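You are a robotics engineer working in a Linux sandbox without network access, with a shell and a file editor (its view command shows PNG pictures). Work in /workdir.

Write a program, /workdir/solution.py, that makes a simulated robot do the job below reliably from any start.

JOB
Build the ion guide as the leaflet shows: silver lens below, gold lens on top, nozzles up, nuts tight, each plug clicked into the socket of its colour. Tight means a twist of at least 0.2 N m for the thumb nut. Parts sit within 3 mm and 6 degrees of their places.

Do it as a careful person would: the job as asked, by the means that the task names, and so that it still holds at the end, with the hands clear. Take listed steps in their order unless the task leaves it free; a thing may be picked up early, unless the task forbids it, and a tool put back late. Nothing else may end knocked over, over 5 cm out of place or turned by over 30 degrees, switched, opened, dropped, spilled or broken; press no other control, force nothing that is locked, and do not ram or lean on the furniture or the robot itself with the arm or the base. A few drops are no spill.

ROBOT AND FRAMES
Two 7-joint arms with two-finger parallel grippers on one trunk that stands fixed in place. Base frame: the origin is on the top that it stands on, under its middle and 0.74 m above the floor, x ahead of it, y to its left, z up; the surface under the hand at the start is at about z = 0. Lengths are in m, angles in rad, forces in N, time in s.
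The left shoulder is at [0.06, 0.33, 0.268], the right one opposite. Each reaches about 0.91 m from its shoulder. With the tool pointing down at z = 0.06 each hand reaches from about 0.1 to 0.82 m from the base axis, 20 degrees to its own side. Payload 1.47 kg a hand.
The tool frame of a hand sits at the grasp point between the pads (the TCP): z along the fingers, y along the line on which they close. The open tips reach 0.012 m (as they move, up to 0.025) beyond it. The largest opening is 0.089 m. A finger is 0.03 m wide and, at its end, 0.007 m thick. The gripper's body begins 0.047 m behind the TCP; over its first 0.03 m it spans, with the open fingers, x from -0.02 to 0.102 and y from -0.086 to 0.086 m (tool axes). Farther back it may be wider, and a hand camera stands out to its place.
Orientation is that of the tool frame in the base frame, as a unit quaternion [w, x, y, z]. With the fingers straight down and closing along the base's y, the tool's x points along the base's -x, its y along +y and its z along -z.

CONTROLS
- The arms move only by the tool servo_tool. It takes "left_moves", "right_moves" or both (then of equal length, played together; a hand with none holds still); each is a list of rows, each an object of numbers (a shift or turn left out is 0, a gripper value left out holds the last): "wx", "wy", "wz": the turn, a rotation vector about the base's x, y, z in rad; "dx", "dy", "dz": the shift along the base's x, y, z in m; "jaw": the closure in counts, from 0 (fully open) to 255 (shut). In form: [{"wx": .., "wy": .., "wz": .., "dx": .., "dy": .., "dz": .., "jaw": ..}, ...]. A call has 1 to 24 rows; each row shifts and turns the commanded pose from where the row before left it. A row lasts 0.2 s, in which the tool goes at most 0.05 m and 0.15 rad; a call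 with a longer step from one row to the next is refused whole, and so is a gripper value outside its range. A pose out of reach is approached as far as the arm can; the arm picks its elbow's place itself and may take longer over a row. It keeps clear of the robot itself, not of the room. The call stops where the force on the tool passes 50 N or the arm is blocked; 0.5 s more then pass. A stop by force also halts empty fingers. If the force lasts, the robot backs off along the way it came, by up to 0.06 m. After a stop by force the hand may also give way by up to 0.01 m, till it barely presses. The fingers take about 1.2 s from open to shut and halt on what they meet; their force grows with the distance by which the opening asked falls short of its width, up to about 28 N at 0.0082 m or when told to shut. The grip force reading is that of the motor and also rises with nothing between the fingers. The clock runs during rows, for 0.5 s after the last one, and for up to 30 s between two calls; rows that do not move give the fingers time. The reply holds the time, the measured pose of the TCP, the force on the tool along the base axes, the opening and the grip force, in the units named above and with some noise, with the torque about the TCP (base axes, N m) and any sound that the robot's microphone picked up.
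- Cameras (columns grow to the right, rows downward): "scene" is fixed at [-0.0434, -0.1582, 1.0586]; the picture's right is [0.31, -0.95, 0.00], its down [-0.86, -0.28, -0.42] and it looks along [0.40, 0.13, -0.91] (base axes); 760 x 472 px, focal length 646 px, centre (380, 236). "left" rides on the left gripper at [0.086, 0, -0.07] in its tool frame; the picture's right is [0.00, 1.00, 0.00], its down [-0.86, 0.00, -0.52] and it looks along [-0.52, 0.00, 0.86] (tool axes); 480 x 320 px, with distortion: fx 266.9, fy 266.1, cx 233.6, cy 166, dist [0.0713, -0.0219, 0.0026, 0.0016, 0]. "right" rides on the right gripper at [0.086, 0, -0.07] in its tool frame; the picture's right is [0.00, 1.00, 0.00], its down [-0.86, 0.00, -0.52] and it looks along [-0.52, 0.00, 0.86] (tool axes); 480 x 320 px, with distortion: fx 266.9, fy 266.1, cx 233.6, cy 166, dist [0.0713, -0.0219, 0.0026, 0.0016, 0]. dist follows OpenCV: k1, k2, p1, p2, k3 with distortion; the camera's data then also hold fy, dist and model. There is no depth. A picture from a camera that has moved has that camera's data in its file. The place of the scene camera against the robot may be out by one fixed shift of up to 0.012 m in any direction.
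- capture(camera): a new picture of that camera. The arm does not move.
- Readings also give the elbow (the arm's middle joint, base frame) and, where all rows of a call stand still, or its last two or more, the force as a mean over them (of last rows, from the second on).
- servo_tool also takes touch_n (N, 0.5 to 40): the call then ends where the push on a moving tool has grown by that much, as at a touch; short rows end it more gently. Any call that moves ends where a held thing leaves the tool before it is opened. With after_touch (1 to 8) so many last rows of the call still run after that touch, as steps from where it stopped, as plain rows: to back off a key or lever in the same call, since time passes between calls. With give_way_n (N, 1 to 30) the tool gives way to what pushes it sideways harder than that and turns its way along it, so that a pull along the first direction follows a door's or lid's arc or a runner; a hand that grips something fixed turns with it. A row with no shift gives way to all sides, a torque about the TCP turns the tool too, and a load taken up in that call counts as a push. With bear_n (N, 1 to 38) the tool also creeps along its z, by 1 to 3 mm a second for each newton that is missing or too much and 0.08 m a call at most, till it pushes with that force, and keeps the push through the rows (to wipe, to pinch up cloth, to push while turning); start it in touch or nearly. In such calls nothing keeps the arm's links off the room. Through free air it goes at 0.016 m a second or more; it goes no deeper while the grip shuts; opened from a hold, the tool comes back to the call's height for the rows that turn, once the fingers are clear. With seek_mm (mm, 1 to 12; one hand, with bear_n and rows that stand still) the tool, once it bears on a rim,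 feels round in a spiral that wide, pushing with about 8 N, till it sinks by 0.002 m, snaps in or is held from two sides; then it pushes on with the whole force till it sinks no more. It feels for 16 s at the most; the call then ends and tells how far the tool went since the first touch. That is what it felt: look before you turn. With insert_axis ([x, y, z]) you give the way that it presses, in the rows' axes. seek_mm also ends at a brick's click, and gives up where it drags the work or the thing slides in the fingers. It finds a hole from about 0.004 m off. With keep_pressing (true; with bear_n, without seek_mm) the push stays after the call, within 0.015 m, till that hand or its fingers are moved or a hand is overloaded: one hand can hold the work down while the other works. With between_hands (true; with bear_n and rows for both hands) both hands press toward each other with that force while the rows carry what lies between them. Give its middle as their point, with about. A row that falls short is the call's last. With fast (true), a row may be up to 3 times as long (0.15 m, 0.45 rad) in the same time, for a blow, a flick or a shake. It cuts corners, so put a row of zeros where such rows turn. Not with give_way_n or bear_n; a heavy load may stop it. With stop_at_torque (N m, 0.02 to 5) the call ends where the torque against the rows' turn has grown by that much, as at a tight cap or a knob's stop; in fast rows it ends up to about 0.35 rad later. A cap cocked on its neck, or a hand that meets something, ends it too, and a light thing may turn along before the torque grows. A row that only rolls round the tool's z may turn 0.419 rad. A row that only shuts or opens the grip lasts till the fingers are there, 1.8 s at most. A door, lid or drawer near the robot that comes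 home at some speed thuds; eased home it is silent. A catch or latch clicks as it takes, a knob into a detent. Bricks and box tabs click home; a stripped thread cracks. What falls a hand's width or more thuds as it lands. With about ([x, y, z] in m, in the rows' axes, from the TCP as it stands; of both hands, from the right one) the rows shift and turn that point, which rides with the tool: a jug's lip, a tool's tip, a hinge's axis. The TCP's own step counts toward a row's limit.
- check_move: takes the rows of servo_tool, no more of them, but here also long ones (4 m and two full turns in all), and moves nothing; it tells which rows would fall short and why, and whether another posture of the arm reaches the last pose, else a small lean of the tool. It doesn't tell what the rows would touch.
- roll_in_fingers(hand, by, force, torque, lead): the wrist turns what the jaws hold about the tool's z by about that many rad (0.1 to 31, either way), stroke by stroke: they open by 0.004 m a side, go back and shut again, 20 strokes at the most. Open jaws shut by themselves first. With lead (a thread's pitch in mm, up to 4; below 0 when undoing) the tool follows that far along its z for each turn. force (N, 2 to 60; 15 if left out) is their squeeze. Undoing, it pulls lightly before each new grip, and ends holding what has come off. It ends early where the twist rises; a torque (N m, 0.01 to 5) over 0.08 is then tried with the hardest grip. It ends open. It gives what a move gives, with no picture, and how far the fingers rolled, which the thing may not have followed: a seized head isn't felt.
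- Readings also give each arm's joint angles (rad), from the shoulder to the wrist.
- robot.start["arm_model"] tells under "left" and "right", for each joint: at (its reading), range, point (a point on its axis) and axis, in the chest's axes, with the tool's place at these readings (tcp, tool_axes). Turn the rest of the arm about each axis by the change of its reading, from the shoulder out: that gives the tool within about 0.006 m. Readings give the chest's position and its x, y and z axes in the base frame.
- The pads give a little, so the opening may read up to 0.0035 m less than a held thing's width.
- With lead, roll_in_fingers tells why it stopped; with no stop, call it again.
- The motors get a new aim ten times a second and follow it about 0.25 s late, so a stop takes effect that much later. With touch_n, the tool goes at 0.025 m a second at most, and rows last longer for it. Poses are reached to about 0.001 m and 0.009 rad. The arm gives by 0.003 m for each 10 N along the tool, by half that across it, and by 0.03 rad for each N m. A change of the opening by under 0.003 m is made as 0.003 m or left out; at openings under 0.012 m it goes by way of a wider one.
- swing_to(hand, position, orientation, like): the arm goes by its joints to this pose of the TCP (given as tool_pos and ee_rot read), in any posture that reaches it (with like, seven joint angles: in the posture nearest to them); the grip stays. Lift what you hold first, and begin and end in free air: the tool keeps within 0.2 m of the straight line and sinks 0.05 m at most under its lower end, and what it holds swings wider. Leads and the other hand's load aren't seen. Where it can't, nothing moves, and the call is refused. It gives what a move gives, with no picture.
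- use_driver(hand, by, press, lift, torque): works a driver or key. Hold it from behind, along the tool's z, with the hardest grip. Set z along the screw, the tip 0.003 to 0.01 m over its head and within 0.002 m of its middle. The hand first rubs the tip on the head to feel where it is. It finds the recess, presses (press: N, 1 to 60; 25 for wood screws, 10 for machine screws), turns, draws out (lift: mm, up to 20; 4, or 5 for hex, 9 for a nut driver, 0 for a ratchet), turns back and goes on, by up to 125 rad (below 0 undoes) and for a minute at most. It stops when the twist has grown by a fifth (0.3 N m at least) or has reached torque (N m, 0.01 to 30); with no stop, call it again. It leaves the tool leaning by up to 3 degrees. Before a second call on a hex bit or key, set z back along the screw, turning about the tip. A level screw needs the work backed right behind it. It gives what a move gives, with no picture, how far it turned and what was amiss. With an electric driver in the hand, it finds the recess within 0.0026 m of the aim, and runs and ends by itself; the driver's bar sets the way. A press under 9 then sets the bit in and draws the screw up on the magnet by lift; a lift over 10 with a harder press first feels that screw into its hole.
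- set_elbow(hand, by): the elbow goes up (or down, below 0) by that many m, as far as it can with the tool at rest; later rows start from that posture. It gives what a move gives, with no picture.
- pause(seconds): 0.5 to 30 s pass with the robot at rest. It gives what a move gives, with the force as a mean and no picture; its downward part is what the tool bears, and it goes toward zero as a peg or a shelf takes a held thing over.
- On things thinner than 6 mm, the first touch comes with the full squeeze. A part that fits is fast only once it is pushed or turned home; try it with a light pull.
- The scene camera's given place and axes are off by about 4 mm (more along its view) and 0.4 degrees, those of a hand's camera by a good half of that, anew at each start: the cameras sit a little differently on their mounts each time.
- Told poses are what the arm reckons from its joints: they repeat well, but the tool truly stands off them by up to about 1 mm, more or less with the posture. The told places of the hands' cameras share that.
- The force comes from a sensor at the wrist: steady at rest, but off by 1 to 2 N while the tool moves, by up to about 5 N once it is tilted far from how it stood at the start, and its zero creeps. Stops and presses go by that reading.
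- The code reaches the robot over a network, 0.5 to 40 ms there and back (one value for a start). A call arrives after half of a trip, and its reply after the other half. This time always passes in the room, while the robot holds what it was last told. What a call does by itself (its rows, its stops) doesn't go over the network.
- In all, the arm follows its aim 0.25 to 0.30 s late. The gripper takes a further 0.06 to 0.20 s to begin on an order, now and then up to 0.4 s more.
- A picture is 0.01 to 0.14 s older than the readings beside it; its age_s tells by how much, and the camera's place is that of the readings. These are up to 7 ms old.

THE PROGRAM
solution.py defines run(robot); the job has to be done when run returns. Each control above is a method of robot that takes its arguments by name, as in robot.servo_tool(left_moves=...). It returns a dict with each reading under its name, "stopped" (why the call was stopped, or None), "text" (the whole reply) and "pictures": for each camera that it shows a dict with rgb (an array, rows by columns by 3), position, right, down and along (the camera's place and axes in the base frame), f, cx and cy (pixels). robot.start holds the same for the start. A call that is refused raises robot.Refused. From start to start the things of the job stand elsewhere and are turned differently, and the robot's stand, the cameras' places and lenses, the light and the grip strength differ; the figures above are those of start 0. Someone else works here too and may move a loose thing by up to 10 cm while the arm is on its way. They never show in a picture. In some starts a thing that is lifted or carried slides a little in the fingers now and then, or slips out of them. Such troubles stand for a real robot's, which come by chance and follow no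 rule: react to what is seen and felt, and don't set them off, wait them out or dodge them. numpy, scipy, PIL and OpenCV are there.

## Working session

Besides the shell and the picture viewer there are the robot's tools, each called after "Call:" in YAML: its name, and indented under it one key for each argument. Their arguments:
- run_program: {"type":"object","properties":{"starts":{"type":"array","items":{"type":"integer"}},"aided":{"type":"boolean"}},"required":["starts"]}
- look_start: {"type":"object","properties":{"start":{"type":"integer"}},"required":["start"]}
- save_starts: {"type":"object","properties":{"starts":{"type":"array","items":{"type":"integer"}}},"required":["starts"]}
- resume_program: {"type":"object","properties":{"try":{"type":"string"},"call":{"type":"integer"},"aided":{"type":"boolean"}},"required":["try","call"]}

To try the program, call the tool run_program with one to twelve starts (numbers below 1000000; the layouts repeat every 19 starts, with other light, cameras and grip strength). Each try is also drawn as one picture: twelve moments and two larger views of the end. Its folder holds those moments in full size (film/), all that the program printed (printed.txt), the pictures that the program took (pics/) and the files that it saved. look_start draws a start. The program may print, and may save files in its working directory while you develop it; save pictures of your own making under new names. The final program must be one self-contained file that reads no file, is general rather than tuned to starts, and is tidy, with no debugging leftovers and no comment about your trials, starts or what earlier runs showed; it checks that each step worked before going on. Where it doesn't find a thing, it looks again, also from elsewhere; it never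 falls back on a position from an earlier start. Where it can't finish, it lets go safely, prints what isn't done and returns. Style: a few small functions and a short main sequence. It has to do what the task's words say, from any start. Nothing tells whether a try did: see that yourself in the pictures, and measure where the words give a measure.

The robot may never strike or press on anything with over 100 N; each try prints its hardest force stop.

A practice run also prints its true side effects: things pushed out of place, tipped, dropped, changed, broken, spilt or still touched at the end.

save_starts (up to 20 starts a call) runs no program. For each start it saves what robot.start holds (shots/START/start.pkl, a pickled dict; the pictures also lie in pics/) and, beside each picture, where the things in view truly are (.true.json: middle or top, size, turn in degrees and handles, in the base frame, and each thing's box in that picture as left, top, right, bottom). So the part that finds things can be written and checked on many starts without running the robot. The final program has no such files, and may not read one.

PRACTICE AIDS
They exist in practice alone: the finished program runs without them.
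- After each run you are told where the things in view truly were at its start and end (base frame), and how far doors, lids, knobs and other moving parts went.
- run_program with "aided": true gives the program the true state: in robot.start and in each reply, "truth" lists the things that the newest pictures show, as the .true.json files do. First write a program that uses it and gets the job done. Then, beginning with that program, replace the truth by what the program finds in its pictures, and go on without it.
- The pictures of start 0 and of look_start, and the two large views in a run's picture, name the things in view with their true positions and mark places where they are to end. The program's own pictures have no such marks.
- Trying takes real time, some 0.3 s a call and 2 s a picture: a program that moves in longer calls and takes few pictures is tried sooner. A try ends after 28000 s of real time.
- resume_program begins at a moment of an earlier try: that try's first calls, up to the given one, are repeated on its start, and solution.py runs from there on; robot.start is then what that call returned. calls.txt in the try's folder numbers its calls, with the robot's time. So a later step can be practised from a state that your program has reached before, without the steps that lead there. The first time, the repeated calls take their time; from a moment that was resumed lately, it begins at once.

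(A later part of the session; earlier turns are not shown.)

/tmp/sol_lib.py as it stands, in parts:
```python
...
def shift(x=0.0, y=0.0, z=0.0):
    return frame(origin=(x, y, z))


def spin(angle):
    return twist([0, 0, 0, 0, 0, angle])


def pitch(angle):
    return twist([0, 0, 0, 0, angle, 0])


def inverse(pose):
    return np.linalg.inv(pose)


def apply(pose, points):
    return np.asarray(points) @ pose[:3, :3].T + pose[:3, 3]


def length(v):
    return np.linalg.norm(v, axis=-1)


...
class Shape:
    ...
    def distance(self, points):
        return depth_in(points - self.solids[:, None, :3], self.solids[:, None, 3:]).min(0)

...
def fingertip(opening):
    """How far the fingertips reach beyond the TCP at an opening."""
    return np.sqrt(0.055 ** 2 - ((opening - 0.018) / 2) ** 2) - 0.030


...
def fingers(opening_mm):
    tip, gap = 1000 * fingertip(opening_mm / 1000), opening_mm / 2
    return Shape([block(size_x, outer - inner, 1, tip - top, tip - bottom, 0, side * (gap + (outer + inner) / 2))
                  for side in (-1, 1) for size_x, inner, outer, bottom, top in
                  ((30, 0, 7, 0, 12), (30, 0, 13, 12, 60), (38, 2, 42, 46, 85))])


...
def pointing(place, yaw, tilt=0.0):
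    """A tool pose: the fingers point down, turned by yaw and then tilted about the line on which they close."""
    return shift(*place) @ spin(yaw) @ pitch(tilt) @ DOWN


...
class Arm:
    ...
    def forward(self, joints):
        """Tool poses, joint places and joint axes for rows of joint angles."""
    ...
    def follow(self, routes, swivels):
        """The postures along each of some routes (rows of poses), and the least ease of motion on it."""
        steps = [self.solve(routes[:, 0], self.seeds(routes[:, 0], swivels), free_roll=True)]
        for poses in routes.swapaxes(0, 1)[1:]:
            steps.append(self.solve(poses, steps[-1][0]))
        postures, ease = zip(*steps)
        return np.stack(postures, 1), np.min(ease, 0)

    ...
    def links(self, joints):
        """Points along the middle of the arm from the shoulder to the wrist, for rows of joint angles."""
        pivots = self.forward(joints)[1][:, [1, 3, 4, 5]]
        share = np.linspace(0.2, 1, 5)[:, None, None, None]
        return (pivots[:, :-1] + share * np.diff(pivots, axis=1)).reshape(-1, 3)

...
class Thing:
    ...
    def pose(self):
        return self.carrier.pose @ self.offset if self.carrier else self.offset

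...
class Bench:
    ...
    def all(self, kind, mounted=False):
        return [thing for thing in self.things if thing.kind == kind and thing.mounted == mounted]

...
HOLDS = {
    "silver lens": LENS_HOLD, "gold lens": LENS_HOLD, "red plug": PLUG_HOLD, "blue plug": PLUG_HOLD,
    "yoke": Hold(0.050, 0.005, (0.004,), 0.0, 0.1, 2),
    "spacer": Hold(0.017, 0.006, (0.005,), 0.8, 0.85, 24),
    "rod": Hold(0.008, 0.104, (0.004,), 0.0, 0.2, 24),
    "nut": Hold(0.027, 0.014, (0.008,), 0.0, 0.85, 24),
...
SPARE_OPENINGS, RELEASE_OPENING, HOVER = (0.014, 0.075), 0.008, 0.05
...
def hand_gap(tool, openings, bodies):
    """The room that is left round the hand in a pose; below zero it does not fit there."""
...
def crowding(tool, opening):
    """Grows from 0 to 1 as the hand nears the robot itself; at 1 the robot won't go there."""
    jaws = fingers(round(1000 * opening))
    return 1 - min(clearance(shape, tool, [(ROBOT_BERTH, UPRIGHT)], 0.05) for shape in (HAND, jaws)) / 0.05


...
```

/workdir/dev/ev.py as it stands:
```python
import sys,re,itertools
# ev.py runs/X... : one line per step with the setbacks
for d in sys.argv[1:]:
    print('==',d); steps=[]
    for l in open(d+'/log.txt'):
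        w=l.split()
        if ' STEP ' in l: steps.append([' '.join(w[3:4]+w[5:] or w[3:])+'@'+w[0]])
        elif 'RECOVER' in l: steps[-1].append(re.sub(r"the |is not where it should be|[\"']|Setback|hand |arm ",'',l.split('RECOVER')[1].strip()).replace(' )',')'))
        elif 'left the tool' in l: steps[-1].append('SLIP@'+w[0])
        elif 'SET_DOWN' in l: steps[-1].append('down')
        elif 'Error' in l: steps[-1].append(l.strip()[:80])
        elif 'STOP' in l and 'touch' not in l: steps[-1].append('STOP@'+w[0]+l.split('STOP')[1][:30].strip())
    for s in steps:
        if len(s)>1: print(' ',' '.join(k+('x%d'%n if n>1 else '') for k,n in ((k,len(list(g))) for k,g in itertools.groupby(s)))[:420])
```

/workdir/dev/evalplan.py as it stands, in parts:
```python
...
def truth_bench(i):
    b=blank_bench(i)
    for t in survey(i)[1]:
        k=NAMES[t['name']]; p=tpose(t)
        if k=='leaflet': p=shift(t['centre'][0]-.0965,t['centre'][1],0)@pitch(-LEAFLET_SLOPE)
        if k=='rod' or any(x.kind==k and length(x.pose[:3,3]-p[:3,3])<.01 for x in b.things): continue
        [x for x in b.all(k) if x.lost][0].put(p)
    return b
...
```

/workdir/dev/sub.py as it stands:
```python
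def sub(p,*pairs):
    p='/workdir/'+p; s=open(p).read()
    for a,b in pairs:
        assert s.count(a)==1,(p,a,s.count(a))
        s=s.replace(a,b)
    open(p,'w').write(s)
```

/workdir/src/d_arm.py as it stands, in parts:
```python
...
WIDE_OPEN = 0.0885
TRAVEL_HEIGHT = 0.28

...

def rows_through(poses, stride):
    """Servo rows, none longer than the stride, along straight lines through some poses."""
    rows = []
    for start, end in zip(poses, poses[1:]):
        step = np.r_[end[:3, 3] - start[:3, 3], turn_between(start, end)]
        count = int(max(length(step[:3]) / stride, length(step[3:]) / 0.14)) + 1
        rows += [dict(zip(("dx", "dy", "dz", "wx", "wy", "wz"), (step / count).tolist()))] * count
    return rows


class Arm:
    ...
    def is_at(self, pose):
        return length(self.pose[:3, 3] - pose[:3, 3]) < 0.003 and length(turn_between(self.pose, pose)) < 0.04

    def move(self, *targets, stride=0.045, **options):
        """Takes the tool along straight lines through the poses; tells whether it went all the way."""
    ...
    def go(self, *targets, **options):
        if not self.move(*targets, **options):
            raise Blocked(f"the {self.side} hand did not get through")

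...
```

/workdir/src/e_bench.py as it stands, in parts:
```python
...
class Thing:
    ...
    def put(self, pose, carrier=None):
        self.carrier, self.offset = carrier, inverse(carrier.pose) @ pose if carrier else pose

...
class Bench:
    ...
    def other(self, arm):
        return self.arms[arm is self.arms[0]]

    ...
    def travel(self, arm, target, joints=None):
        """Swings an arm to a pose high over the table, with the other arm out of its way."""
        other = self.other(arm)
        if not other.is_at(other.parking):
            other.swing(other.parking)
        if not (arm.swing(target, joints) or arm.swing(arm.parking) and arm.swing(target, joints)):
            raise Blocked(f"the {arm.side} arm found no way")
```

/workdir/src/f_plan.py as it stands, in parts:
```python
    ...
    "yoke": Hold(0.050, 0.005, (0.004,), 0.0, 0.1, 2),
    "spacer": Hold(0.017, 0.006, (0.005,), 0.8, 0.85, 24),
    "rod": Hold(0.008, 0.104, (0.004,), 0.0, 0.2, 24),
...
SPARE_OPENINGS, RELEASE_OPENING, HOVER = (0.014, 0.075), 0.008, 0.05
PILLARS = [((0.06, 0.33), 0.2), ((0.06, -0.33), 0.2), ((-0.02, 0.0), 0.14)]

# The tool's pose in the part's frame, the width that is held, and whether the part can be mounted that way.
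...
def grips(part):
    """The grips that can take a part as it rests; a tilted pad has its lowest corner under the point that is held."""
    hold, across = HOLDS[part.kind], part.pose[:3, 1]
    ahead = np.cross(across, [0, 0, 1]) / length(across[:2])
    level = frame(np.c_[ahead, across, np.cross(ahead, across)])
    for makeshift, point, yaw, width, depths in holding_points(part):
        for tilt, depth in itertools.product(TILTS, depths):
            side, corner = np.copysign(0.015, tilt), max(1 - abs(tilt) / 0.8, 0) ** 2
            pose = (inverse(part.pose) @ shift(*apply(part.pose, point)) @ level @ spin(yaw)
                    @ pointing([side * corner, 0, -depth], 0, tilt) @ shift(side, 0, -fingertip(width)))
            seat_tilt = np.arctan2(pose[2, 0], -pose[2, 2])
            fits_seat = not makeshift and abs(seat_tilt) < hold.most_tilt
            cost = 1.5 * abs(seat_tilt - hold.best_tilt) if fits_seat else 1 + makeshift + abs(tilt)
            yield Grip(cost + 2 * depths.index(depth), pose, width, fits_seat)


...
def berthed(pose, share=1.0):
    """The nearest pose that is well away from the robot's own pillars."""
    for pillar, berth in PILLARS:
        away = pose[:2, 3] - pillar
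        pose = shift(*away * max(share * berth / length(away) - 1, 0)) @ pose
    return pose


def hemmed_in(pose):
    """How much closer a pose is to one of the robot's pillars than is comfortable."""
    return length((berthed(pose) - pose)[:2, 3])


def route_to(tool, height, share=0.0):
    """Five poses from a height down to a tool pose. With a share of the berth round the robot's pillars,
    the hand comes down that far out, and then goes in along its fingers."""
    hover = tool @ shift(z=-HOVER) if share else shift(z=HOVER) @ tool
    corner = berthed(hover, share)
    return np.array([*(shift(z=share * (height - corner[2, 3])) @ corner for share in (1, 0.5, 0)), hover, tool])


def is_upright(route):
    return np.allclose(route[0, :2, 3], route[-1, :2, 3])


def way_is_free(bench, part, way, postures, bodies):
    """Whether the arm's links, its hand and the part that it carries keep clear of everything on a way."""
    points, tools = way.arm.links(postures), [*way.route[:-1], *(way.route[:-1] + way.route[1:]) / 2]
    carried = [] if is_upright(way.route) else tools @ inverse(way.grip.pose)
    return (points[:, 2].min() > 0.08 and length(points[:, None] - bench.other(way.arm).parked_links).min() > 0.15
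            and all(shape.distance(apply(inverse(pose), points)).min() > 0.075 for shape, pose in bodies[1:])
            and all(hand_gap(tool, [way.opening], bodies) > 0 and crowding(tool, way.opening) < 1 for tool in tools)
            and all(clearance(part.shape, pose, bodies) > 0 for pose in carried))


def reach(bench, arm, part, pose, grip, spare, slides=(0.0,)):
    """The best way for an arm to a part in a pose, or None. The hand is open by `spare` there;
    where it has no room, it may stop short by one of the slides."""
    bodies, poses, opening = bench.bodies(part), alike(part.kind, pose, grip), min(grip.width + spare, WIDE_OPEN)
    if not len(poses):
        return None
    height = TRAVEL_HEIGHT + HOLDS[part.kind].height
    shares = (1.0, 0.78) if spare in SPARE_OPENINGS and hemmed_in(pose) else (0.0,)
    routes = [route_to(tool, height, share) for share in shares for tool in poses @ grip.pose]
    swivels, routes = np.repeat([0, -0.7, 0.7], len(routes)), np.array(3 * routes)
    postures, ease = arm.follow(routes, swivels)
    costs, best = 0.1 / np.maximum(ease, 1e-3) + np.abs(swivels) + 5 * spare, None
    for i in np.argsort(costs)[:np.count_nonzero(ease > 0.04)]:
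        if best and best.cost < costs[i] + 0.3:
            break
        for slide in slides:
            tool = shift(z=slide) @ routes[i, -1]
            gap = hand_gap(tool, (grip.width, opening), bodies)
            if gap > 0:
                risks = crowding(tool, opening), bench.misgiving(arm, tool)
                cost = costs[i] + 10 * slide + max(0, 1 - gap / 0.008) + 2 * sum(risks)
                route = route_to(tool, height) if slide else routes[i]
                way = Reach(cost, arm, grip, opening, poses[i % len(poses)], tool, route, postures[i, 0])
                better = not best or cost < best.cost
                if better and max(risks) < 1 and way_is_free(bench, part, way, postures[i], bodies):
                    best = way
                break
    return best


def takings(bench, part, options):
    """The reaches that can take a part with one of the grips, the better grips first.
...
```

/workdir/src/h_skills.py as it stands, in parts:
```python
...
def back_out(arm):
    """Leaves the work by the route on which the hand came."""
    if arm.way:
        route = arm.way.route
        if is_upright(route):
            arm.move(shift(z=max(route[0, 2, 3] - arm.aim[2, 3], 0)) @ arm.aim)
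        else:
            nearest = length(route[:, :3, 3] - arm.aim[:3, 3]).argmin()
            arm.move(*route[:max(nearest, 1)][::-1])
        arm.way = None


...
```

```bash
cd /workdir && ls runs | tail -12; python dev/ev.py runs/021_*; sed -n '/^118 /,/^140 /p' runs/021_start52/log.txt | cut -c1-230 | head -40
```

```text
018_start3
018_start4
018_start5
018_start8
019_start0
020_start1
021_start42
021_start43
021_start51
021_start52
021_start53
021_start54
== runs/021_start42
  0@105 Blocked(right cant get down there) Blocked(left found no way)x2 down
== runs/021_start43
  0@105 down
  1@124 down
== runs/021_start51
  0@105 (something is in way of spacer) down
== runs/021_start52
  0@105 Blocked(right found no way)x2 Blocked(left cant get down there) Blocked(right found no way) STOP@129the arm was blocked (arm near down
  1@137 down
== runs/021_start53
  0@105 Blocked(right cant get down there) down
== runs/021_start54
  0@105 Blocked(right found no way) Blocked(no way) Blocked(right found no way) Blocked(no way) Blocked(right found no way) Blocked(no way) Blocked(right found no way) Blocked(no way) Blocked(right found no way) Blocked(no way) Blocked(right found no way)
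118 174    . swing r    -> [ 272.6 -542.4  330. ] F [0.2, 0.2, 0.1] Tz 0.01 w 0.0888  
119 174    REFUSED swing_to it found no way there; nothing moved
119 174 RECOVER Blocked('the right arm found no way')
119 174 planned 5.412187684000003
119 174 PICK spacer left c4.8 w88 tilt -0.60 at [-0.001  0.255  0.03 ] J[ 2.1 -0.6  0.   2.4  0.   1.9  0.1]
120 184    . swing l    -> [-33.6 205.2 285.3] F [-0.7, 0.1, 0.0] Tz -0.05 w 0.0307  
121 185    . servo l [0 0 0] 0  -> [-33.4 205.1 286.4] F [-0.3, 0.1, 0.0] Tz -0.02 w 0.0888  
123 187    . servo l [  18.8   25.3 -214.6]   -> [-14.3 230.9  70.8] F [-0.7, 0.6, -0.1] Tz -0.08 w 0.0888  
125 188   measure spacer q 0.69 moved [-0.4  0.5 -0.1] [-0. -0.  0.] err [ 1.   0.8 -0.1] tilt 0 yaw 7.0
126 189    . servo l [  6.2  13.  -20.7]   -> [ -8.1 243.   50.6] F [-0.7, -0.2, 0.5] Tz -0.05 w 0.0888  
127 191    . servo l [  6.6  12.5 -20.6]  {'touch_n': 7} -> [ -0.7 256.   30.4] F [-0.6, -0.3, 0.0] Tz -0.03 w 0.0888  
128 192    . servo l [0 0 0] 255  -> [ -1.4 255.6  29.9] F [-0.2, 0.5, -0.2] Tz -0.02 w 0.0168  
129 193    . servo l [-31.6 -50.8 256. ]   -> [ -1.4 255.7  29.9] F [-0.2, 0.4, 0.1] Tz -0.02 w 0.0168 STOP the arm was blocked (arm near the robot's body) {'stops so far': 1, 'stopped in row 1 (left hand)': "the arm was blocked (
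129 193 SET_DOWN spacer left c3.8 w25 tilt -0.60 at [ 0.258 -0.061  0.03 ] J[ 1.4 -0.  -0.   2.  -0.6  1.5 -1.1]
130 197    . swing l    -> [ 55.  186.3  29.7] F [-0.1, 0.7, 0.2] Tz -0.06 w 0.0165 stopped (left hand): the force on the tool passed its limit at 50 N (the readings are from {'stops so far': '2, the hardest at 50 N', 'stopped (le
131 200    . swing l    -> [272.2 542.2 330.1] F [0.0, 0.5, 0.0] Tz 0.0 w 0.0165  {'stops so far': '2, the hardest at 50 N'}
132 204    . swing l    -> [257.5 -61.4 286.3] F [-0.3, 0.7, 0.0] Tz -0.06 w 0.0165  {'stops so far': '2, the hardest at 50 N'}
134 205    . servo l [   0.     0.  -205.9]   -> [257.6 -61.2  80. ] F [-0.1, 0.3, -0.3] Tz -0.04 w 0.0165  {'stops so far': '2, the hardest at 50 N'}
135 208    . servo l [  0.   0. -52.]  {'touch_n': 6} -> [258.1 -61.1  29.8] F [-0.3, 0.8, 0.6] Tz -0.05 w 0.0165 STOP touch {'stops so far': '2, the hardest at 50 N', 'stopped in row 2 (left hand)': "the force on the tool changed
136 209    . servo l [0 0 0] 185  -> [258.1 -61.1  29.8] F [-0.3, 0.4, -0.2] Tz -0.04 w 0.0244  {'stops so far': '2, the hardest at 50 N'}
137 211    . servo l [  0.    0.  256.2]   -> [257.4 -60.5 286.3] F [0.1, 0.8, 0.1] Tz -0.06 w 0.0244  {'stops so far': '2, the hardest at 50 N'}
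137 211 STEP 1 clear_away 
137 211 planned 4.038885212000004
137 211 PICK spacer left c4.5 w31 tilt 0.80 at [0.084 0.432 0.029] J[-0.9 -0.9 -0.9  2.5  0.   1.9 -2.1]
138 218    . swing l    -> [ 55.6 486.  285.8] F [0.4, 0.9, -0.1] Tz -0.1 w 0.0244  {'stops so far': '2, the hardest at 50 N'}
139 219    . servo l [0 0 0] 166  -> [ 55.7 486.2 285.7] F [0.4, 0.7, 0.2] Tz -0.07 w 0.0314  {'stops so far': '2, the hardest at 50 N'}
141 221    . servo l [   0.8  -30.3 -222. ]   -> [ 56.7 455.9  64. ] F [0.6, 0.8, -0.1] Tz -0.1 w 0.0314  {'stops so far': '2, the hardest at 50 N'}
143 222   measure spacer q 0.67 moved [ 0.  -0.6 -0. ] [-0. -0.  0.] err [-1.2  1.  -0. ] tilt 0 yaw 3.0
144 223    . servo l [ 13.7 -12.2 -17.4]   -> [ 70.4 443.3  46.1] F [0.6, 1.1, -0.1] Tz -0.12 w 0.0314  {'stops so far': '2, the hardest at 50 N'}
145 225    . servo l [ 13.7 -11.6 -17.4]  {'touch_n': 7} -> [ 84.4 432.1  29.3] F [1.3, 0.9, 0.3] Tz -0.16 w 0.0314  {'stops so far': '2, the hardest at 50 N'}
146 226    . servo l [0 0 0] 255  -> [ 84.4 432.2  29.2] F [1.0, 0.9, 0.1] Tz -0.14 w 0.0168  {'stops so far': '2, the hardest at 50 N'}
147 228    . servo l [-28.2  54.1 256.9]   -> [ 56.  486.3 286.3] F [0.2, 0.4, -0.5] Tz -0.05 w 0.0168  {'stops so far': '2, the hardest at 50 N'}
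147 228 SET_DOWN spacer left c1.8 w25 tilt 0.80 at [ 0.146 -0.116  0.029] J[ 1.5 -0.1 -0.4  2.2  0.8  1.2 -1.9]
148 236    . swing l    -> [ 146.7 -116.1  285.9] F [-0.1, 0.2, -0.5] Tz 0.02 w 0.0168  {'stops so far': '2, the hardest at 50 N'}
150 238    . servo l [   0.     0.  -206.8]   -> [ 147.2 -116.1   79. ] F [-0.2, 0.3, -0.5] Tz 0.05 w 0.0168  {'stops so far': '2, the hardest at 50 N'}
151 241    . servo l [  0.   0. -52.]  {'touch_n': 6} -> [ 147.9 -116.8   29.5] F [-0.4, -0.1, 0.1] Tz 0.01 w 0.0168 STOP touch {'stops so far': '2, the hardest at 50 N', 'stopped in row 2 (left hand)': "the force on the tool chan
152 242    . servo l [0 0 0] 184  -> [ 147.4 -115.9   29.5] F [-0.2, -0.3, -0.2] Tz 0.0 w 0.0248  {'stops so far': '2, the hardest at 50 N'}
153 244    . servo l [  0.    0.  256.5]   -> [ 146.9 -115.5  286.4] F [0.2, 0.3, 0.1] Tz 0.01 w 0.0248  {'stops so far': '2, the hardest at 50 N'}
154 248    . swing l    -> [272.4 542.4 330.2] F [0.1, 0.2, 0.1] Tz 0.0 w 0.0248  {'stops so far': '2, the hardest at 50 N'}
155 248    . swing r    -> [ 272.6 -542.4  330. ] F [-0.1, -0.1, 0.2] Tz 0.01 w 0.0888  {'stops so far': '2, the hardest at 50 N'}
```

```bash
cd /workdir && cat dev/evalplan.py dev/allplan.sh dev/build.py dev/sub.py
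```

```text
exec(open('/workdir/dev/lib.py').read())
class R: pass
def blank_bench(i):
    r=R(); r.start=pickle.load(open(f'/workdir/shots/{i}/start.pkl','rb')); return Bench(r)
def truth_bench(i):
    b=blank_bench(i)
    for t in survey(i)[1]:
        k=NAMES[t['name']]; p=tpose(t)
        if k=='leaflet': p=shift(t['centre'][0]-.0965,t['centre'][1],0)@pitch(-LEAFLET_SLOPE)
        if k=='rod' or any(x.kind==k and length(x.pose[:3,3]-p[:3,3])<.01 for x in b.things): continue
        [x for x in b.all(k) if x.lost][0].put(p)
    return b
def tl(r): return np.arctan2(r.tool[2,0],-r.tool[2,2])
def plan_step(b,kind,seat):
    txt=kind[:3]+':'
    for _ in range(4):
        P=[p for p in b.all(kind) if not p.lost]
        if not P: return txt+'NOT IN TRUTH'
        p=P[0]; w=taking_for_seat(b,p,seat)
        if w:
            l=way_to_seat(b,w.arm,p,w.grip,seat)
            p.put(seat,b.flange); p.mounted=True
            return txt+'%s%.1f c%.1f+%.1f g%.1f s%d'%(w.arm.side[0],tl(w),w.cost,l.cost,w.grip.cost,1000*(l.tool-l.pose@l.grip.pose)[2,3]+.5)
        w=taking_for_detour(b,p,seat)
        if not w: break
        l=cheapest(ways_aside(b,w.arm,p,w.grip,seat)) or cheapest(ways_aside(b,w.arm,p,w.grip,None))
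        txt+='via(%s%.1f c%.1f g%.1f to %s z%.1f)'%(w.arm.side[0],tl(w),w.cost,w.grip.cost,np.round(l.pose[:2,3],2),l.pose[2,2]); p.put(l.pose)
    txt+='FAIL at %s'%np.round(p.pose[:2,3],3); p.put(seat,b.flange); p.mounted=True
    return txt
if __name__=='__main__':
  for i in map(int,sys.argv[1:]):
    b=truth_bench(i); t0=time.time()
    out=[plan_step(b,kind,b.flange.pose@(shift(z=.034) if a=='yoke' else UPRIGHT)@s) for kind,a,s in STEPS]
    print(i,'%.0fs'%(time.time()-t0),' | '.join(out),flush=True)
export OMP_NUM_THREADS=1 OPENBLAS_NUM_THREADS=1; (python dev/evalplan.py 0 1 2 3 4 5 6 7 8 9 > /tmp/p1.txt &  python dev/evalplan.py 10 11 12 13 14 15 16 17 18 > /tmp/p2.txt; wait); cat /tmp/p1.txt /tmp/p2.txt | python -c "
import sys,re
for l in sys.stdin:
    P=l.strip().split(' | '); h=P[0].split()[:2]; P[0]=' '.join(P[0].split()[2:])
    print(*h,*[p for p in P if 'FAIL' in p or 'via' in p or 'NOT' in p or max(map(float,re.findall(r'[c+](\d+\.\d)',p)))>2.4],sep=' | ')
"
import glob,sys
def build(extra=(),out='/workdir/solution.py'):
    s=''.join(open(f).read() for f in sorted(glob.glob('/workdir/src/*.py')))
    for e in extra: s+='\n\n'+open(e).read()
    open(out,'w').write(s); return s
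if __name__=='__main__': print(len(build(sys.argv[1:]).splitlines()),'lines')
def sub(p,*pairs):
    p='/workdir/'+p; s=open(p).read()
    for a,b in pairs:
        assert s.count(a)==1,(p,a,s.count(a))
        s=s.replace(a,b)
    open(p,'w').write(s)
```

```bash
cd /workdir && sed -n '118,126p' runs/021_start52/calls.txt | cut -c1-200; cat > solution.py <<'E'
import numpy as np
def run(robot):
    p = np.array(robot.start['left_tool_pos']); print(p, robot.start['left_opening'])
    away = np.r_[p[:2] - [0.06, 0.33], 0]; away /= np.linalg.norm(away)
    side = np.array([-away[1], away[0], 0])
    for name, d in [('rad45', .045*away), ('rad10', .01*away), ('rad2', .002*away), ('up45', [0,0,.045]), ('up3', [0,0,.003]), ('side', .03*side), ('-side', -.03*side), ('rad45up10', .045*away+[0,0,.01]), ('along', [-.0065,-.0125,.0206]), ('in', -.002*away)]:
        r = robot.check_move(left_moves=[dict(dx=float(d[0]), dy=float(d[1]), dz=float(d[2]))])
        print(name, r['text'][:150].replace('\n', ' '))
    for d in (.045*away+[0,0,.01], [0,0,.04]):
        r = robot.servo_tool(left_moves=[dict(dx=float(d[0]), dy=float(d[1]), dz=float(d[2]))])
        print(r['left_tool_pos'], r['stopped'], r['left_opening'])
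E
```

```text
118 188.1 s pause
119 188.1 s capture
120 189.0 s servo_tool
121 190.6 s servo_tool
122 192.5 s servo_tool
123 193.1 s servo_tool
124 196.7 s swing_to
125 200.4 s swing_to
126 203.6 s swing_to
```

Call:
resume_program:
  try: "021_start52"
  call: 122
  aided: true

```text
start 52: the program ran to its end; ended at 187 s after 12 calls; force stops 0; side effects: ig spacer0 is still touched; picture: runs/022_start52/film.png
truly, at the start (base frame, m): guide flange middle [0.341, 0.133, 0.089], turned 12.0 degrees; entrance lens middle [0.27, 0.355, 0.021], turned -100.0 degrees; exit lens middle [0.349, 0.341, 0.021], turned -100.0 degrees; rod yoke middle [0.101, 0.556, 0.005], turned 109.0 degrees; lens spacer middle [-0.001, 0.257, 0.006], turned 7.0 degrees; lens spacer middle [0.19, 0.232, 0.006], turned -36.0 degrees; lens spacer middle [0.091, 0.426, 0.006], turned 3.0 degrees; lens spacer middle [0.223, 0.543, 0.006], turned 42.0 degrees; pole rod middle [0.322, 0.008, 0.057], turned -80.0 degrees; pole rod middle [0.331, -0.037, 0.057], turned -80.0 degrees; pole rod middle [0.339, -0.082, 0.057], turned -80.0 degrees; pole rod middle [0.347, -0.127, 0.057], turned -80.0 degrees; thumb nut middle [0.385, -0.192, 0.01], turned -102.0 degrees; thumb nut middle [0.411, -0.112, 0.01], turned 160.0 degrees; blue shorting plug middle [0.252, 0.025, 0.007], turned -32.0 degrees; ion guide leaflet middle [0.536, 0.142, 0.133], turned -89.0 degrees
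truly, at the end (base frame, m): guide flange middle [0.341, 0.133, 0.089], turned 12.0 degrees; entrance lens middle [0.27, 0.355, 0.021], turned -100.0 degrees; exit lens middle [0.349, 0.341, 0.021], turned -100.0 degrees; rod yoke middle [0.101, 0.556, 0.005], turned 109.0 degrees; lens spacer middle [0.19, 0.232, 0.006], turned -36.0 degrees; lens spacer middle [0.091, 0.426, 0.006], turned 3.0 degrees; lens spacer middle [0.223, 0.543, 0.006], turned 42.0 degrees; pole rod middle [0.322, 0.008, 0.057], turned -80.0 degrees; pole rod middle [0.331, -0.037, 0.057], turned -80.0 degrees; pole rod middle [0.339, -0.082, 0.057], turned -80.0 degrees; pole rod middle [0.347, -0.127, 0.057], turned -80.0 degrees; thumb nut middle [0.385, -0.192, 0.01], turned -102.0 degrees; thumb nut middle [0.411, -0.112, 0.01], turned 160.0 degrees; red shorting plug middle [0.11, 0.014, 0.007], turned 88.0 degrees; blue shorting plug middle [0.252, 0.025, 0.007], turned -32.0 degrees; lens rest middle [0.309, 0.348, 0.008], turned -100.0 degrees
[-0.0012  0.2562  0.0302] 0.0168
rad45 every row is in reach
rad10 every row is in reach
rad2 every row is in reach
up45 left hand would fall short: row 1 (row 1: the arm would meet the robot's body; short by 0.044 m and 0.0 rad; no clear posture reaches the last pose fr
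up3 every row is in reach
side every row is in reach
-side left hand would fall short: row 1 (row 1: the arm would meet the robot's body; short by 0.025 m and 0.0 rad; no clear posture reaches the last pose fr
rad45up10 every row is in reach
along every row is in reach
in every row is in reach
[-0.0306, 0.2203, 0.0406] None 0.0168
[-0.0297, 0.2215, 0.0799] None 0.0168
```

```bash
cd /workdir && grep -n "PICK\|STOP" runs/021_start51/log.txt | cut -c1-200 | head -8; cat > /tmp/t1.py <<'E'
__name__='x'
exec(open('/workdir/dev/evalplan.py').read())
b=truth_bench(13); a=b.arms[1]
print(a.pivots); print(a.tool[:3,3], a.zero)
J=np.array([[1.2,0.5,-0.3,1.5,1.0,1.7,-2.2]])
T,P,A=a.forward(J); print(T[0][:3,3]); print(P[0]); print(A[0])
print(b.flange.pose[:3,3], apply(b.flange.pose,[[.045,0,.178],[-.045,0,.178]]))
E
python /tmp/t1.py
```

```text
47:105 116 PICK spacer right c3.0 w31 tilt 0.97 at [0.12  0.243 0.027] J[ 1.2  0.5 -0.3  1.5  1.   1.7 -2.2]
58:115 162 PICK spacer left c4.3 w31 tilt 0.97 at [0.122 0.243 0.027] J[ 1.6 -0.6 -1.   2.3  0.1  2.  -2.4]
[[ 0.0599 -0.3301  0.2681]
 [ 0.0599 -0.3301  0.2681]
 [ 0.1183 -0.3159  0.5549]
 [ 0.159  -0.2843  0.5451]
 [ 0.4391 -0.0799  0.6009]
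 [ 0.4391 -0.0799  0.6009]
 [ 0.4997 -0.034   0.5039]]
[ 0.4998 -0.0339  0.3541] [ 0.2395  0.2065  0.4123  1.4436 -0.0824  1.508  -2.4923]
[0.1906 0.2102 0.2639]
[[ 0.0599 -0.3301  0.2681]
 [ 0.0599 -0.3301  0.2681]
 [ 0.1109 -0.1992  0.5252]
 [ 0.1413 -0.1638  0.5013]
 [ 0.3537  0.1083  0.4363]
 [ 0.3537  0.1083  0.4363]
 [ 0.3122  0.1821  0.3469]]
[[ 0.      0.      1.    ]
 [-0.932   0.3625  0.    ]
 [ 0.1739  0.4469  0.8776]
 [-0.7963  0.5881 -0.1418]
 [ 0.5903  0.7041 -0.3948]
 [-0.3189  0.6527  0.6873]
 [-0.8115  0.1867 -0.5538]]
[0.218 0.094 0.   ] [[0.1745 0.1056 0.178 ]
 [0.2615 0.0824 0.178 ]]
```

```bash
cd /workdir && cat > /tmp/t2.py <<'E'
__name__='x'
exec(open('/workdir/dev/evalplan.py').read())
b=truth_bench(16); part=min(b.all('spacer'),key=lambda p:length(p.pose[:2,3]-[.06,.33])); print(part.pose[:3,3])
for t in b.things:
    if length(t.pose[:2,3]-part.pose[:2,3])<.25: print(t.kind,t.pose[:3,3])
bodies=b.bodies(part); hold=HOLDS['spacer']
def grip_for(tilt,short=0):
    side, corner = np.copysign(0.015, tilt), max(1 - abs(tilt) / 0.8, 0) ** 2
    return pointing([side*corner+np.sign(tilt)*short,0,hold.height-hold.depths[0]],0,tilt)@shift(side,0,-fingertip(.017))
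for tilt in (.3,-.3,.45,-.45,.6,-.6,.8,-.8,.97,-.97):
  for op in (.031,.0885):
    out=[]
    for yaw in np.radians(np.arange(0,360,7.5)):
        tool=shift(*part.pose[:3,3])@spin(yaw)@grip_for(tilt)
        g=hand_gap(tool,(.017,op),bodies); c=crowding(tool,op)
        if g>0 and c<1: out.append('%d(g%.0f c%.2f cc%.2f)'%(np.degrees(yaw),g*1000,c,crowding(tool,.017)))
    if out: print(tilt,op,*out)
E
python /tmp/t2.py
```

```text
[0.032 0.252 0.   ]
yoke [0.171 0.157 0.   ]
spacer [0.077 0.162 0.   ]
spacer [0.032 0.252 0.   ]
-0.45 0.0885 59(g1 c0.99 cc1.25) 67(g1 c0.88 cc1.22) 75(g1 c0.91 cc1.23)
-0.6 0.0885 59(g3 c0.96 cc1.24) 67(g4 c0.84 cc1.21) 75(g4 c0.88 cc1.22)
0.8 0.0885 239(g5 c0.96 cc1.19)
0.97 0.0885 232(g8 c0.90 cc1.14) 239(g4 c0.96 cc1.11)
```

```bash
cd /workdir && cat >> /tmp/t2.py <<'E'
print('----')
for arm in b.arms:
  for tilt,yaw in ((-.45,67.5),(-.6,67.5),(-.6,75),(.8,240),(.97,232),(.97,240)):
    tool=shift(*part.pose[:3,3])@spin(np.radians(yaw))@grip_for(tilt)
    hover=tool@shift(z=-HOVER); res=[]
    for r in (.135,.156,.2):
      for sw in (0,.4,.8):
        away=hover[:2,3]-[.06,.33]; ang=np.arctan2(away[1],away[0])+sw
        corner=hover.copy(); corner[:2,3]=np.array([.06,.33])+r*np.array([np.cos(ang),np.sin(ang)])
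        route=np.array([*(shift(z=s*(.286-corner[2,3]))@corner for s in (1,.5,0)),hover,tool])
        tools=[*route[:-1],*(route[:-1]+route[1:])/2]
        cr=max(crowding(t,.0885) for t in tools); g=min(hand_gap(t,[.0885],bodies) for t in tools)
        P,e=arm.follow(np.array([route]*3),np.array([0,-.7,.7]))
        m=[length(arm.links(p)[:,:2]-[-.02,0]).min() for p in P]
        if cr<1 and e.max()>.03: res.append('[r%.2f s%.1f cr%.2f g%.0f e%s m%s]'%(r,sw,cr,g*1000,np.round(e,2),np.round(m,2)))
    print(arm.side,tilt,yaw,*res[:4])
E
python /tmp/t2.py | sed -n '/----/,$p'
```

```text
----
left -0.45 67.5
left -0.6 67.5
left -0.6 75
left 0.8 240
left 0.97 232 [r0.14 s0.0 cr0.63 g23 e[0.   0.07 0.  ] m[0.11 0.14 0.1 ]]
left 0.97 240
right -0.45 67.5 [r0.14 s0.0 cr0.87 g13 e[0.06 0.07 0.06] m[0.04 0.04 0.02]] [r0.14 s0.4 cr0.87 g13 e[0.05 0.06 0.06] m[0.05 0.06 0.02]] [r0.16 s0.8 cr0.87 g21 e[0.04 0.05 0.05] m[0.04 0.09 0.01]] [r0.20 s0.8 cr0.87 g18 e[0.03 0.   0.03] m[0.04 0.08 0.02]]
right -0.6 67.5
right -0.6 75
right 0.8 240 [r0.14 s0.0 cr0.98 g3 e[0.08 0.05 0.04] m[0.01 0.01 0.01]]
right 0.97 232 [r0.14 s0.0 cr0.63 g23 e[0.11 0.05 0.07] m[0.02 0.05 0.04]] [r0.16 s0.0 cr0.94 g4 e[0.11 0.08 0.07] m[0.02 0.05 0.04]]
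right 0.97 240 [r0.14 s0.0 cr0.96 g4 e[0.08 0.09 0.07] m[0.   0.01 0.01]]
```

```bash
cd /workdir && sed -i '/^print(.----.)/,$d' /tmp/t2.py && cat >> /tmp/t2.py <<'E'
print('----')
arm=b.arms[0]
for tilt,yaw in ((-.45,67.5),(-.45,75),(-.6,75),(.8,240),(.97,232),(.97,236)):
    tool=shift(*part.pose[:3,3])@spin(np.radians(yaw))@grip_for(tilt)
    hover=tool@shift(z=-HOVER); res=[]
    for r,sw in ((.125,0),(.135,0),(.135,.3),(.156,.6)):
        away=hover[:2,3]-[.06,.33]; ang=np.arctan2(away[1],away[0])+sw
        corner=hover.copy(); corner[:2,3]=np.array([.06,.33])+r*np.array([np.cos(ang),np.sin(ang)])
        route=np.array([*(shift(z=s*(.286-corner[2,3]))@corner for s in (1,.5,0)),hover,tool])
        tools=[*route[:-1],*(route[:-1]+route[1:])/2]
        cr=max(crowding(t,.0885) for t in tools); g=min(hand_gap(t,[.0885],bodies) for t in tools)
        P,e=arm.follow(np.array([route]*5),np.array([0,-.7,.7,-1.2,1.2]))
        print(tilt,yaw,'r%.3f s%.1f cr%.2f g%.0f e%s'%(r,sw,cr,g*1000,np.round(e,2)),np.round(P[e.argmax()][[0,-1]],1).tolist(), round(length(away),3))
E
python /tmp/t2.py | sed -n '/----/,$p'
```

```text
----
-0.45 67.5 r0.125 s0.0 cr0.87 g21 e[0. 0. 0. 0. 0.] [[1.9, -0.8, -0.0, 2.5, -0.0, 1.9, -0.0], [1.9, -0.6, -0.0, 3.1, -0.0, 1.0, -0.0]] 0.105
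-0.45 67.5 r0.135 s0.0 cr0.87 g13 e[0. 0. 0. 0. 0.] [[1.9, -0.8, -0.0, 2.5, -0.0, 1.9, -0.0], [1.9, -0.6, -0.0, 3.1, -0.0, 1.0, -0.0]] 0.105
-0.45 67.5 r0.135 s0.3 cr0.88 g8 e[0. 0. 0. 0. 0.] [[1.8, -0.8, -0.0, 2.5, -0.1, 1.9, -0.2], [1.9, -0.6, 0.1, 3.1, 0.0, 1.0, -0.0]] 0.105
-0.45 67.5 r0.156 s0.6 cr0.87 g12 e[0. 0. 0. 0. 0.] [[1.6, -0.8, -0.0, 2.5, -0.2, 1.8, -0.4], [1.9, -0.6, 0.1, 3.1, 0.1, 1.0, -0.1]] 0.105
-0.45 75 r0.125 s0.0 cr0.87 g16 e[0. 0. 0. 0. 0.] [[1.9, -0.8, 0.0, 2.5, 0.0, 1.9, 0.0], [1.9, -0.6, 0.0, 3.1, 0.0, 1.0, 0.0]] 0.105
-0.45 75 r0.135 s0.0 cr0.92 g6 e[0. 0. 0. 0. 0.] [[1.9, -0.8, 0.0, 2.5, 0.0, 1.9, 0.0], [1.9, -0.6, 0.0, 3.1, 0.0, 1.0, 0.0]] 0.105
-0.45 75 r0.135 s0.3 cr0.87 g11 e[0. 0. 0. 0. 0.] [[1.7, -0.8, -0.0, 2.5, -0.1, 1.9, -0.1], [1.8, -0.6, 0.1, 3.1, 0.1, 1.0, -0.0]] 0.105
-0.45 75 r0.156 s0.6 cr0.87 g14 e[0. 0. 0. 0. 0.] [[1.5, -0.8, -0.0, 2.5, -0.1, 1.8, -0.3], [1.8, -0.6, 0.1, 3.1, 0.1, 1.0, -0.0]] 0.105
-0.6 75 r0.125 s0.0 cr1.41 g-19 e[0.1  0.06 0.06 0.06 0.06] [[1.9, -0.7, 0.0, 2.5, 0.0, 2.0, 0.0], [1.9, -0.3, 0.0, 3.1, 0.0, 1.0, 0.0]] 0.114
-0.6 75 r0.135 s0.0 cr1.58 g-27 e[0.1  0.06 0.06 0.06 0.06] [[1.9, -0.7, 0.0, 2.5, 0.0, 2.0, 0.0], [1.9, -0.3, 0.0, 3.1, 0.0, 1.0, 0.0]] 0.114
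-0.6 75 r0.135 s0.3 cr1.48 g-22 e[0.1  0.06 0.07 0.06 0.06] [[1.7, -0.7, -0.0, 2.5, -0.1, 2.0, -0.1], [1.8, -0.3, 0.1, 3.1, 0.0, 1.0, -0.0]] 0.114
-0.6 75 r0.156 s0.6 cr1.31 g-13 e[0.1  0.06 0.07 0.06 0.06] [[1.6, -0.6, -0.0, 2.4, -0.2, 1.9, -0.3], [1.8, -0.3, 0.1, 3.1, 0.1, 1.0, -0.0]] 0.114
0.8 240 r0.125 s0.0 cr1.14 g4 e[0.   0.   0.   0.12 0.  ] [[0.4, 1.3, 2.2, 2.4, -0.2, 2.2, -2.0], [0.2, 1.5, 1.4, 2.8, -1.0, 1.9, -2.2]] 0.126
0.8 240 r0.135 s0.0 cr0.98 g3 e[0.   0.   0.   0.12 0.  ] [[0.4, 1.3, 2.1, 2.3, -0.2, 2.2, -2.0], [0.2, 1.5, 1.4, 2.8, -1.0, 1.9, -2.2]] 0.126
0.8 240 r0.135 s0.3 cr1.64 g-32 e[0.   0.05 0.   0.13 0.  ] [[0.3, 1.3, 2.2, 2.3, -0.3, 2.3, -2.1], [0.2, 1.6, 1.4, 2.8, -1.1, 2.0, -2.1]] 0.126
0.8 240 r0.156 s0.6 cr1.94 g-47 e[0.   0.05 0.   0.12 0.  ] [[0.3, -1.4, 1.0, 2.4, 0.2, 2.0, 1.7], [0.7, -1.4, 1.7, 2.8, 1.0, 1.8, 2.1]] 0.126
0.97 232 r0.125 s0.0 cr0.81 g23 e[0.   0.   0.   0.14 0.  ] [[0.6, 1.3, 2.0, 2.3, -0.2, 2.3, -2.0], [0.5, 1.6, 1.3, 2.6, -1.0, 2.0, -2.1]] 0.135
0.97 232 r0.135 s0.0 cr0.63 g23 e[0.   0.07 0.   0.14 0.  ] [[0.6, 1.3, 2.0, 2.3, -0.2, 2.3, -2.0], [0.5, 1.6, 1.3, 2.6, -1.0, 2.1, -2.1]] 0.135
0.97 232 r0.135 s0.3 cr1.06 g-1 e[0.   0.06 0.   0.14 0.  ] [[0.5, 1.4, 2.0, 2.3, -0.2, 2.4, -2.0], [0.4, 1.7, 1.3, 2.6, -1.0, 2.1, -2.1]] 0.135
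0.97 232 r0.156 s0.6 cr1.92 g-48 e[0.   0.07 0.   0.14 0.  ] [[0.3, -1.4, 1.1, 2.4, 0.1, 1.9, 1.6], [0.7, -1.4, 1.8, 2.6, 0.9, 1.8, 2.1]] 0.135
0.97 236 r0.125 s0.0 cr0.77 g17 e[0.   0.   0.   0.14 0.  ] [[0.5, 1.3, 2.0, 2.3, -0.2, 2.3, -1.9], [0.4, 1.5, 1.3, 2.6, -1.0, 2.0, -2.1]] 0.135
0.97 236 r0.135 s0.0 cr0.67 g17 e[0.   0.   0.   0.14 0.  ] [[0.6, 1.3, 2.0, 2.3, -0.2, 2.3, -2.0], [0.4, 1.6, 1.3, 2.6, -1.0, 2.0, -2.1]] 0.135
0.97 236 r0.135 s0.3 cr1.39 g-18 e[0.   0.07 0.   0.14 0.  ] [[0.5, 1.3, 2.0, 2.3, -0.2, 2.4, -2.0], [0.4, 1.7, 1.3, 2.6, -1.0, 2.1, -2.1]] 0.135
0.97 236 r0.156 s0.6 cr1.81 g-50 e[0.   0.07 0.   0.14 0.  ] [[0.3, -1.4, 1.1, 2.4, 0.1, 2.0, 1.7], [0.6, -1.4, 1.8, 2.6, 0.9, 1.8, 2.1]] 0.135
```

```bash
cd /workdir && python - <<'E'
exec(open('/workdir/dev/sub.py').read())
sub('src/f_plan.py',
('''def route_to(tool, height, share=0.0):
    """Five poses from a height down to a tool pose. With a share of the berth round the robot's pillars,
    the hand comes down that far out, and then goes in along its fingers."""
    hover = tool @ shift(z=-HOVER) if share else shift(z=HOVER) @ tool
    corner = berthed(hover, share)
''','''def route_to(tool, height, share=0.0, righting=0.0):
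    """Five poses from a height down to a tool pose. With a share of the berth round the robot's pillars,
    the hand comes down that far out, with some of its tilt righted, and then goes in along its fingers."""
    hover = tool @ shift(z=-HOVER) if share else shift(z=HOVER) @ tool
    corner = berthed(hover, share) @ pitch(-righting * tilt_of(tool))
'''),
('''    shares = (1.0, 0.78) if spare in SPARE_OPENINGS and hemmed_in(pose) else (0.0,)
    routes = [route_to(tool, height, share) for share in shares for tool in poses @ grip.pose]
''','''    bends = BENDS if spare in SPARE_OPENINGS and hemmed_in(pose) else [()]
    routes = [route_to(tool, height, *bend) for bend in bends for tool in poses @ grip.pose]
'''),
('''PILLARS = [((0.06, 0.33), 0.2), ((0.06, -0.33), 0.2), ((-0.02, 0.0), 0.14)]
''','''MAST = (-0.02, 0.0)
PILLARS = [((0.06, 0.33), 0.2), ((0.06, -0.33), 0.2), (MAST, 0.14)]
BENDS = [(1.0, 0.0), (0.78, 0.0), (0.85, 0.7)]
'''),
('''            seat_tilt = np.arctan2(pose[2, 0], -pose[2, 2])
''','''            seat_tilt = tilt_of(pose)
'''),
('''    return (points[:, 2].min() > 0.08 and length(points[:, None] - bench.other(way.arm).parked_links).min() > 0.15
            and all(shape.distance(apply(inverse(pose), points)).min() > 0.075 for shape, pose in bodies[1:])
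''','''    return (points[:, 2].min() > 0.08 and length(points[:, :2] - MAST).min() > 0.1
            and length(points[:, None] - bench.other(way.arm).parked_links).min() > 0.15
            and all(shape.distance(apply(inverse(pose), points)).min() > 0.095 for shape, pose in bodies[1:])
'''))
sub('src/d_arm.py',
('''def rows_through(''','''def tilt_of(tool):
    return np.arctan2(tool[2, 0], -tool[2, 2])


def rows_through('''))
sub('src/h_skills.py',
('''    """Leaves the work by the route on which the hand came."""
    if arm.way:
        route = arm.way.route
        if is_upright(route):
            arm.move(shift(z=max(route[0, 2, 3] - arm.aim[2, 3], 0)) @ arm.aim)
        else:
            nearest = length(route[:, :3, 3] - arm.aim[:3, 3]).argmin()
            arm.move(*route[:max(nearest, 1)][::-1])
        arm.way = None
''','''    """Leaves the work by the route on which the hand came; where that is barred, it first edges away from the robot."""
    for _ in range(3 if arm.way else 0):
        route = arm.way.route
        nearest = length(route[:, :3, 3] - arm.aim[:3, 3]).argmin()
        rise = shift(z=max(route[0, 2, 3] - arm.aim[2, 3], 0)) @ arm.aim
        if arm.move(*[rise] if is_upright(route) else route[:max(nearest, 1)][::-1]) or not hemmed_in(arm.aim):
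            break
        away = (berthed(arm.aim) - arm.aim)[:2, 3]
        arm.move(shift(*0.02 * away / length(away), 0.005) @ arm.aim, touch_n=10)
    arm.way = None
'''))
sub('src/e_bench.py',
('''        other = self.other(arm)
        if not other.is_at(other.parking):
''','''        other = self.other(arm)
        for low in (hand for hand in self.arms if hand.aim[2, 3] < SWING_HEIGHT):
            low.go(shift(z=TRAVEL_HEIGHT - low.aim[2, 3]) @ low.aim, touch_n=15)
        if not other.is_at(other.parking):
'''))
sub('src/d_arm.py',("TRAVEL_HEIGHT = 0.28","TRAVEL_HEIGHT, SWING_HEIGHT = 0.28, 0.25"))
E
cat > /tmp/t3.py <<'E'
__name__='x'
exec(open('/workdir/dev/evalplan.py').read())
b=truth_bench(16); part=min(b.all('spacer'),key=lambda p:length(p.pose[:2,3]-[.06,.33]))
for yaw in (0,4,8,12):
    part.put(shift(*part.pose[:3,3])@spin(np.radians(yaw))); t0=time.time()
    for w in takings(b,part,grips(part)): print(yaw,w.arm.side,'c%.1f'%w.cost,'t%.2f'%tilt_of(w.tool),w.opening,np.round(w.joints,1),w.route[0,:3,3],'%.2f'%tilt_of(w.route[0]))
    print(time.time()-t0)
E
python /tmp/t3.py
```

```text
0 left c4.0 t-0.60 0.0885 [ 2.  -0.9 -0.   2.6 -0.   1.7 -0.1] [-0.0051  0.173   0.286 ] -0.18
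12.35447072982788
4 left c3.8 t-0.60 0.0885 [ 2.  -0.9 -0.   2.6 -0.   1.7 -0.1] [-0.0022  0.1718  0.286 ] -0.18
10.102333068847656
10.085408449172974
8.973843336105347
```

```bash
cd /workdir && sed -i 's/"spacer": Hold(0.017, 0.006, (0.005,), 0.8, 0.85, 24)/"spacer": Hold(0.017, 0.006, (0.005,), 0.8, 0.85, 48)/' src/f_plan.py && sed -i 's/for yaw in (0,4,8,12)/for yaw in (0,2,4,6)/' /tmp/t3.py && python /tmp/t3.py; timeout 570 bash dev/allplan.sh 2>&1 | cut -c1-330
```

```text
0 left c4.0 t-0.60 0.0885 [ 2.  -0.9 -0.   2.6 -0.   1.7 -0.1] [-0.0051  0.173   0.286 ] -0.18
22.493372201919556
2 left c3.9 t-0.60 0.0885 [ 2.  -0.9 -0.   2.6 -0.   1.7 -0.1] [-0.0036  0.1724  0.286 ] -0.18
18.293983697891235
4 left c3.8 t-0.60 0.0885 [ 2.  -0.9 -0.   2.6 -0.   1.7 -0.1] [-0.0022  0.1718  0.286 ] -0.18
17.6162748336792
6 left c3.7 t-0.60 0.0885 [ 2.  -0.9 -0.   2.6 -0.   1.7 -0. ] [-0.0007  0.1712  0.286 ] -0.18
22.63999366760254
Still running in the background as job /tmp/bash_jobs.1000/eae5ae1efdd7 (pid 5608).
```

```bash
cd /workdir && pkill -f evalplan; tail -n +9 /tmp/bash_jobs.1000/eae5ae1efdd7/stdout; cat /tmp/p1.txt /tmp/p2.txt | python -c "
import sys,re
for l in sys.stdin:
    P=l.strip().split(' | '); h=P[0].split()[:2]; P[0]=' '.join(P[0].split()[2:])
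    print(*h,*[p[:110] for p in P if 'FAIL' in p or 'via' in p],sep=' | ')
"
```

```text
0 | 77s | red:via(r-0.3 c1.3 g1.3 to [0.22 0.16] z0.0)r0.8 c1.3+1.7 g0.3 s0 | blu:via(l-0.0 c1.4 g1.0 to [ 0.29 -0.14] z0.0)r0.8 c0.9+1.7 g0.3 s0
1 | 56s | yok:via(l-0.6 c0.8 g1.6 to [0.26 0.18] z1.0)r-0.0 c1.1+1.9 g0.0 s48 | yok:via(r-0.6 c2.7 g1.6 to [0.14 0.1 ] z1.0)r-0.0 c1.2+1.0 g0.0 s0
2 | 62s | red:via(r-0.3 c0.9 g1.3 to [0.39 0.04] z0.0)l0.8 c1.1+1.5 g0.3 s0 | yok:via(l0.3 c2.8 g1.3 to [0.44 0.48] z1.0)l-0.0 c1.1+2.0 g0.0 s48
3 | 64s | yok:via(l-0.3 c2.2 g1.3 to [ 0.2  -0.12] z1.0)l-0.0 c1.0+1.0 g0.0 s0
4 | 70s | red:via(r-0.3 c1.0 g1.3 to [0.17 0.1 ] z0.0)r0.8 c1.3+1.5 g0.3 s0 | blu:via(r-0.0 c1.0 g1.0 to [0.16 0.08] z0.0)r1.0 c1.0+1.2 g0.0 s0 | yok:via(r-0.6 c2.7 g2.6 to [0.18 0.14] z1.0)r-0.0 c0.9+1.0 g0.0 s0
5 | 67s | red:via(r-0.3 c1.8 g1.3 to [0.34 0. ] z0.0)r0.8 c1.1+1.7 g0.3 s0 | blu:via(r-0.3 c0.8 g1.3 to [0.34 0.  ] z0.0)r0.8 c1.1+1.8 g0.3 s0
6 | 80s | red:via(r-0.6 c2.4 g1.6 to [ 0.21 -0.1 ] z0.0)r1.0 c1.7+1.4 g0.0 s0 | yok:via(l-0.3 c2.4 g1.3 to [ 0.24 -0.08] z1.0)l-0.0 c1.0+1.9 g0.0 s48
7 | 45s | red:via(r-0.0 c2.2 g1.0 to [ 0.42 -0.08] z0.0)l1.0 c0.9+1.2 g0.0 s0
10 | 59s | blu:via(r-0.0 c1.5 g1.0 to [ 0.43 -0.06] z0.0)r0.8 c1.0+1.6 g0.3 s0 | yok:via(l0.8 c4.0 g2.8 to [0.4  0.28] z1.0)l-0.0 c1.4+1.8 g0.0 s48
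11 | 51s | red:via(r-0.0 c0.9 g1.0 to [ 0.37 -0.02] z0.0)l1.0 c1.0+1.3 g0.0 s0 | yok:via(l-0.6 c1.2 g1.6 to [0.42 0.  ] z1.0)r-0.0 c0.9+1.9 g0.0 s48 | yok:via(r-0.3 c1.2 g1.3 to [ 0.38 -0.08] z1.0)l-0.0 c1.0+0.7 g0.0 s0
12 | 46s | red:via(r-0.0 c1.7 g1.0 to [ 0.44 -0.02] z0.0)l1.0 c1.5+1.3 g0.0 s0
13 | 88s | spa:via(l1.0 c4.6 g2.0 to [ 0.42 -0.08] z1.0)l0.8 c0.9+1.7 g0.0 s0
14 | 69s | red:via(l0.8 c1.5 g2.8 to [ 0.41 -0.38] z0.0)r0.8 c0.9+2.2 g0.3 s0
15 | 85s | red:via(r-0.6 c1.0 g2.6 to [0.21 0.14] z0.0)r0.8 c1.1+1.6 g0.3 s0 | blu:via(r-0.6 c1.5 g1.6 to [0.2  0.12] z0.0)r0.8 c1.1+1.5 g0.3 s0 | yok:via(r-0.6 c1.6 g1.6 to [ 0.16 -0.1 ] z1.0)r-0.0 c1.3+1.0 g0.0 s0
16 | 59s | red:via(r0.8 c3.7 g1.8 to [ 0.39 -0.26] z0.0)r1.0 c1.8+1.2 g0.0 s0
17 | 62s | red:via(r-0.3 c1.8 g2.3 to [ 0.27 -0.06] z0.0)r0.8 c0.9+1.8 g0.3 s0 | yok:via(r0.3 c3.4 g1.3 to [ 0.2  -0.04] z1.0)r-0.0 c1.4+1.1 g0.0 s0
18 | 32s | yok:via(r-0.3 c1.0 g1.3 to [0.22 0.1 ] z1.0)r-0.0 c1.0+0.8 g0.0 s0
```

```bash
cd /workdir && python dev/build.py dev/hooks.py && cp -r src old/src_023
```

```text
1575 lines
```

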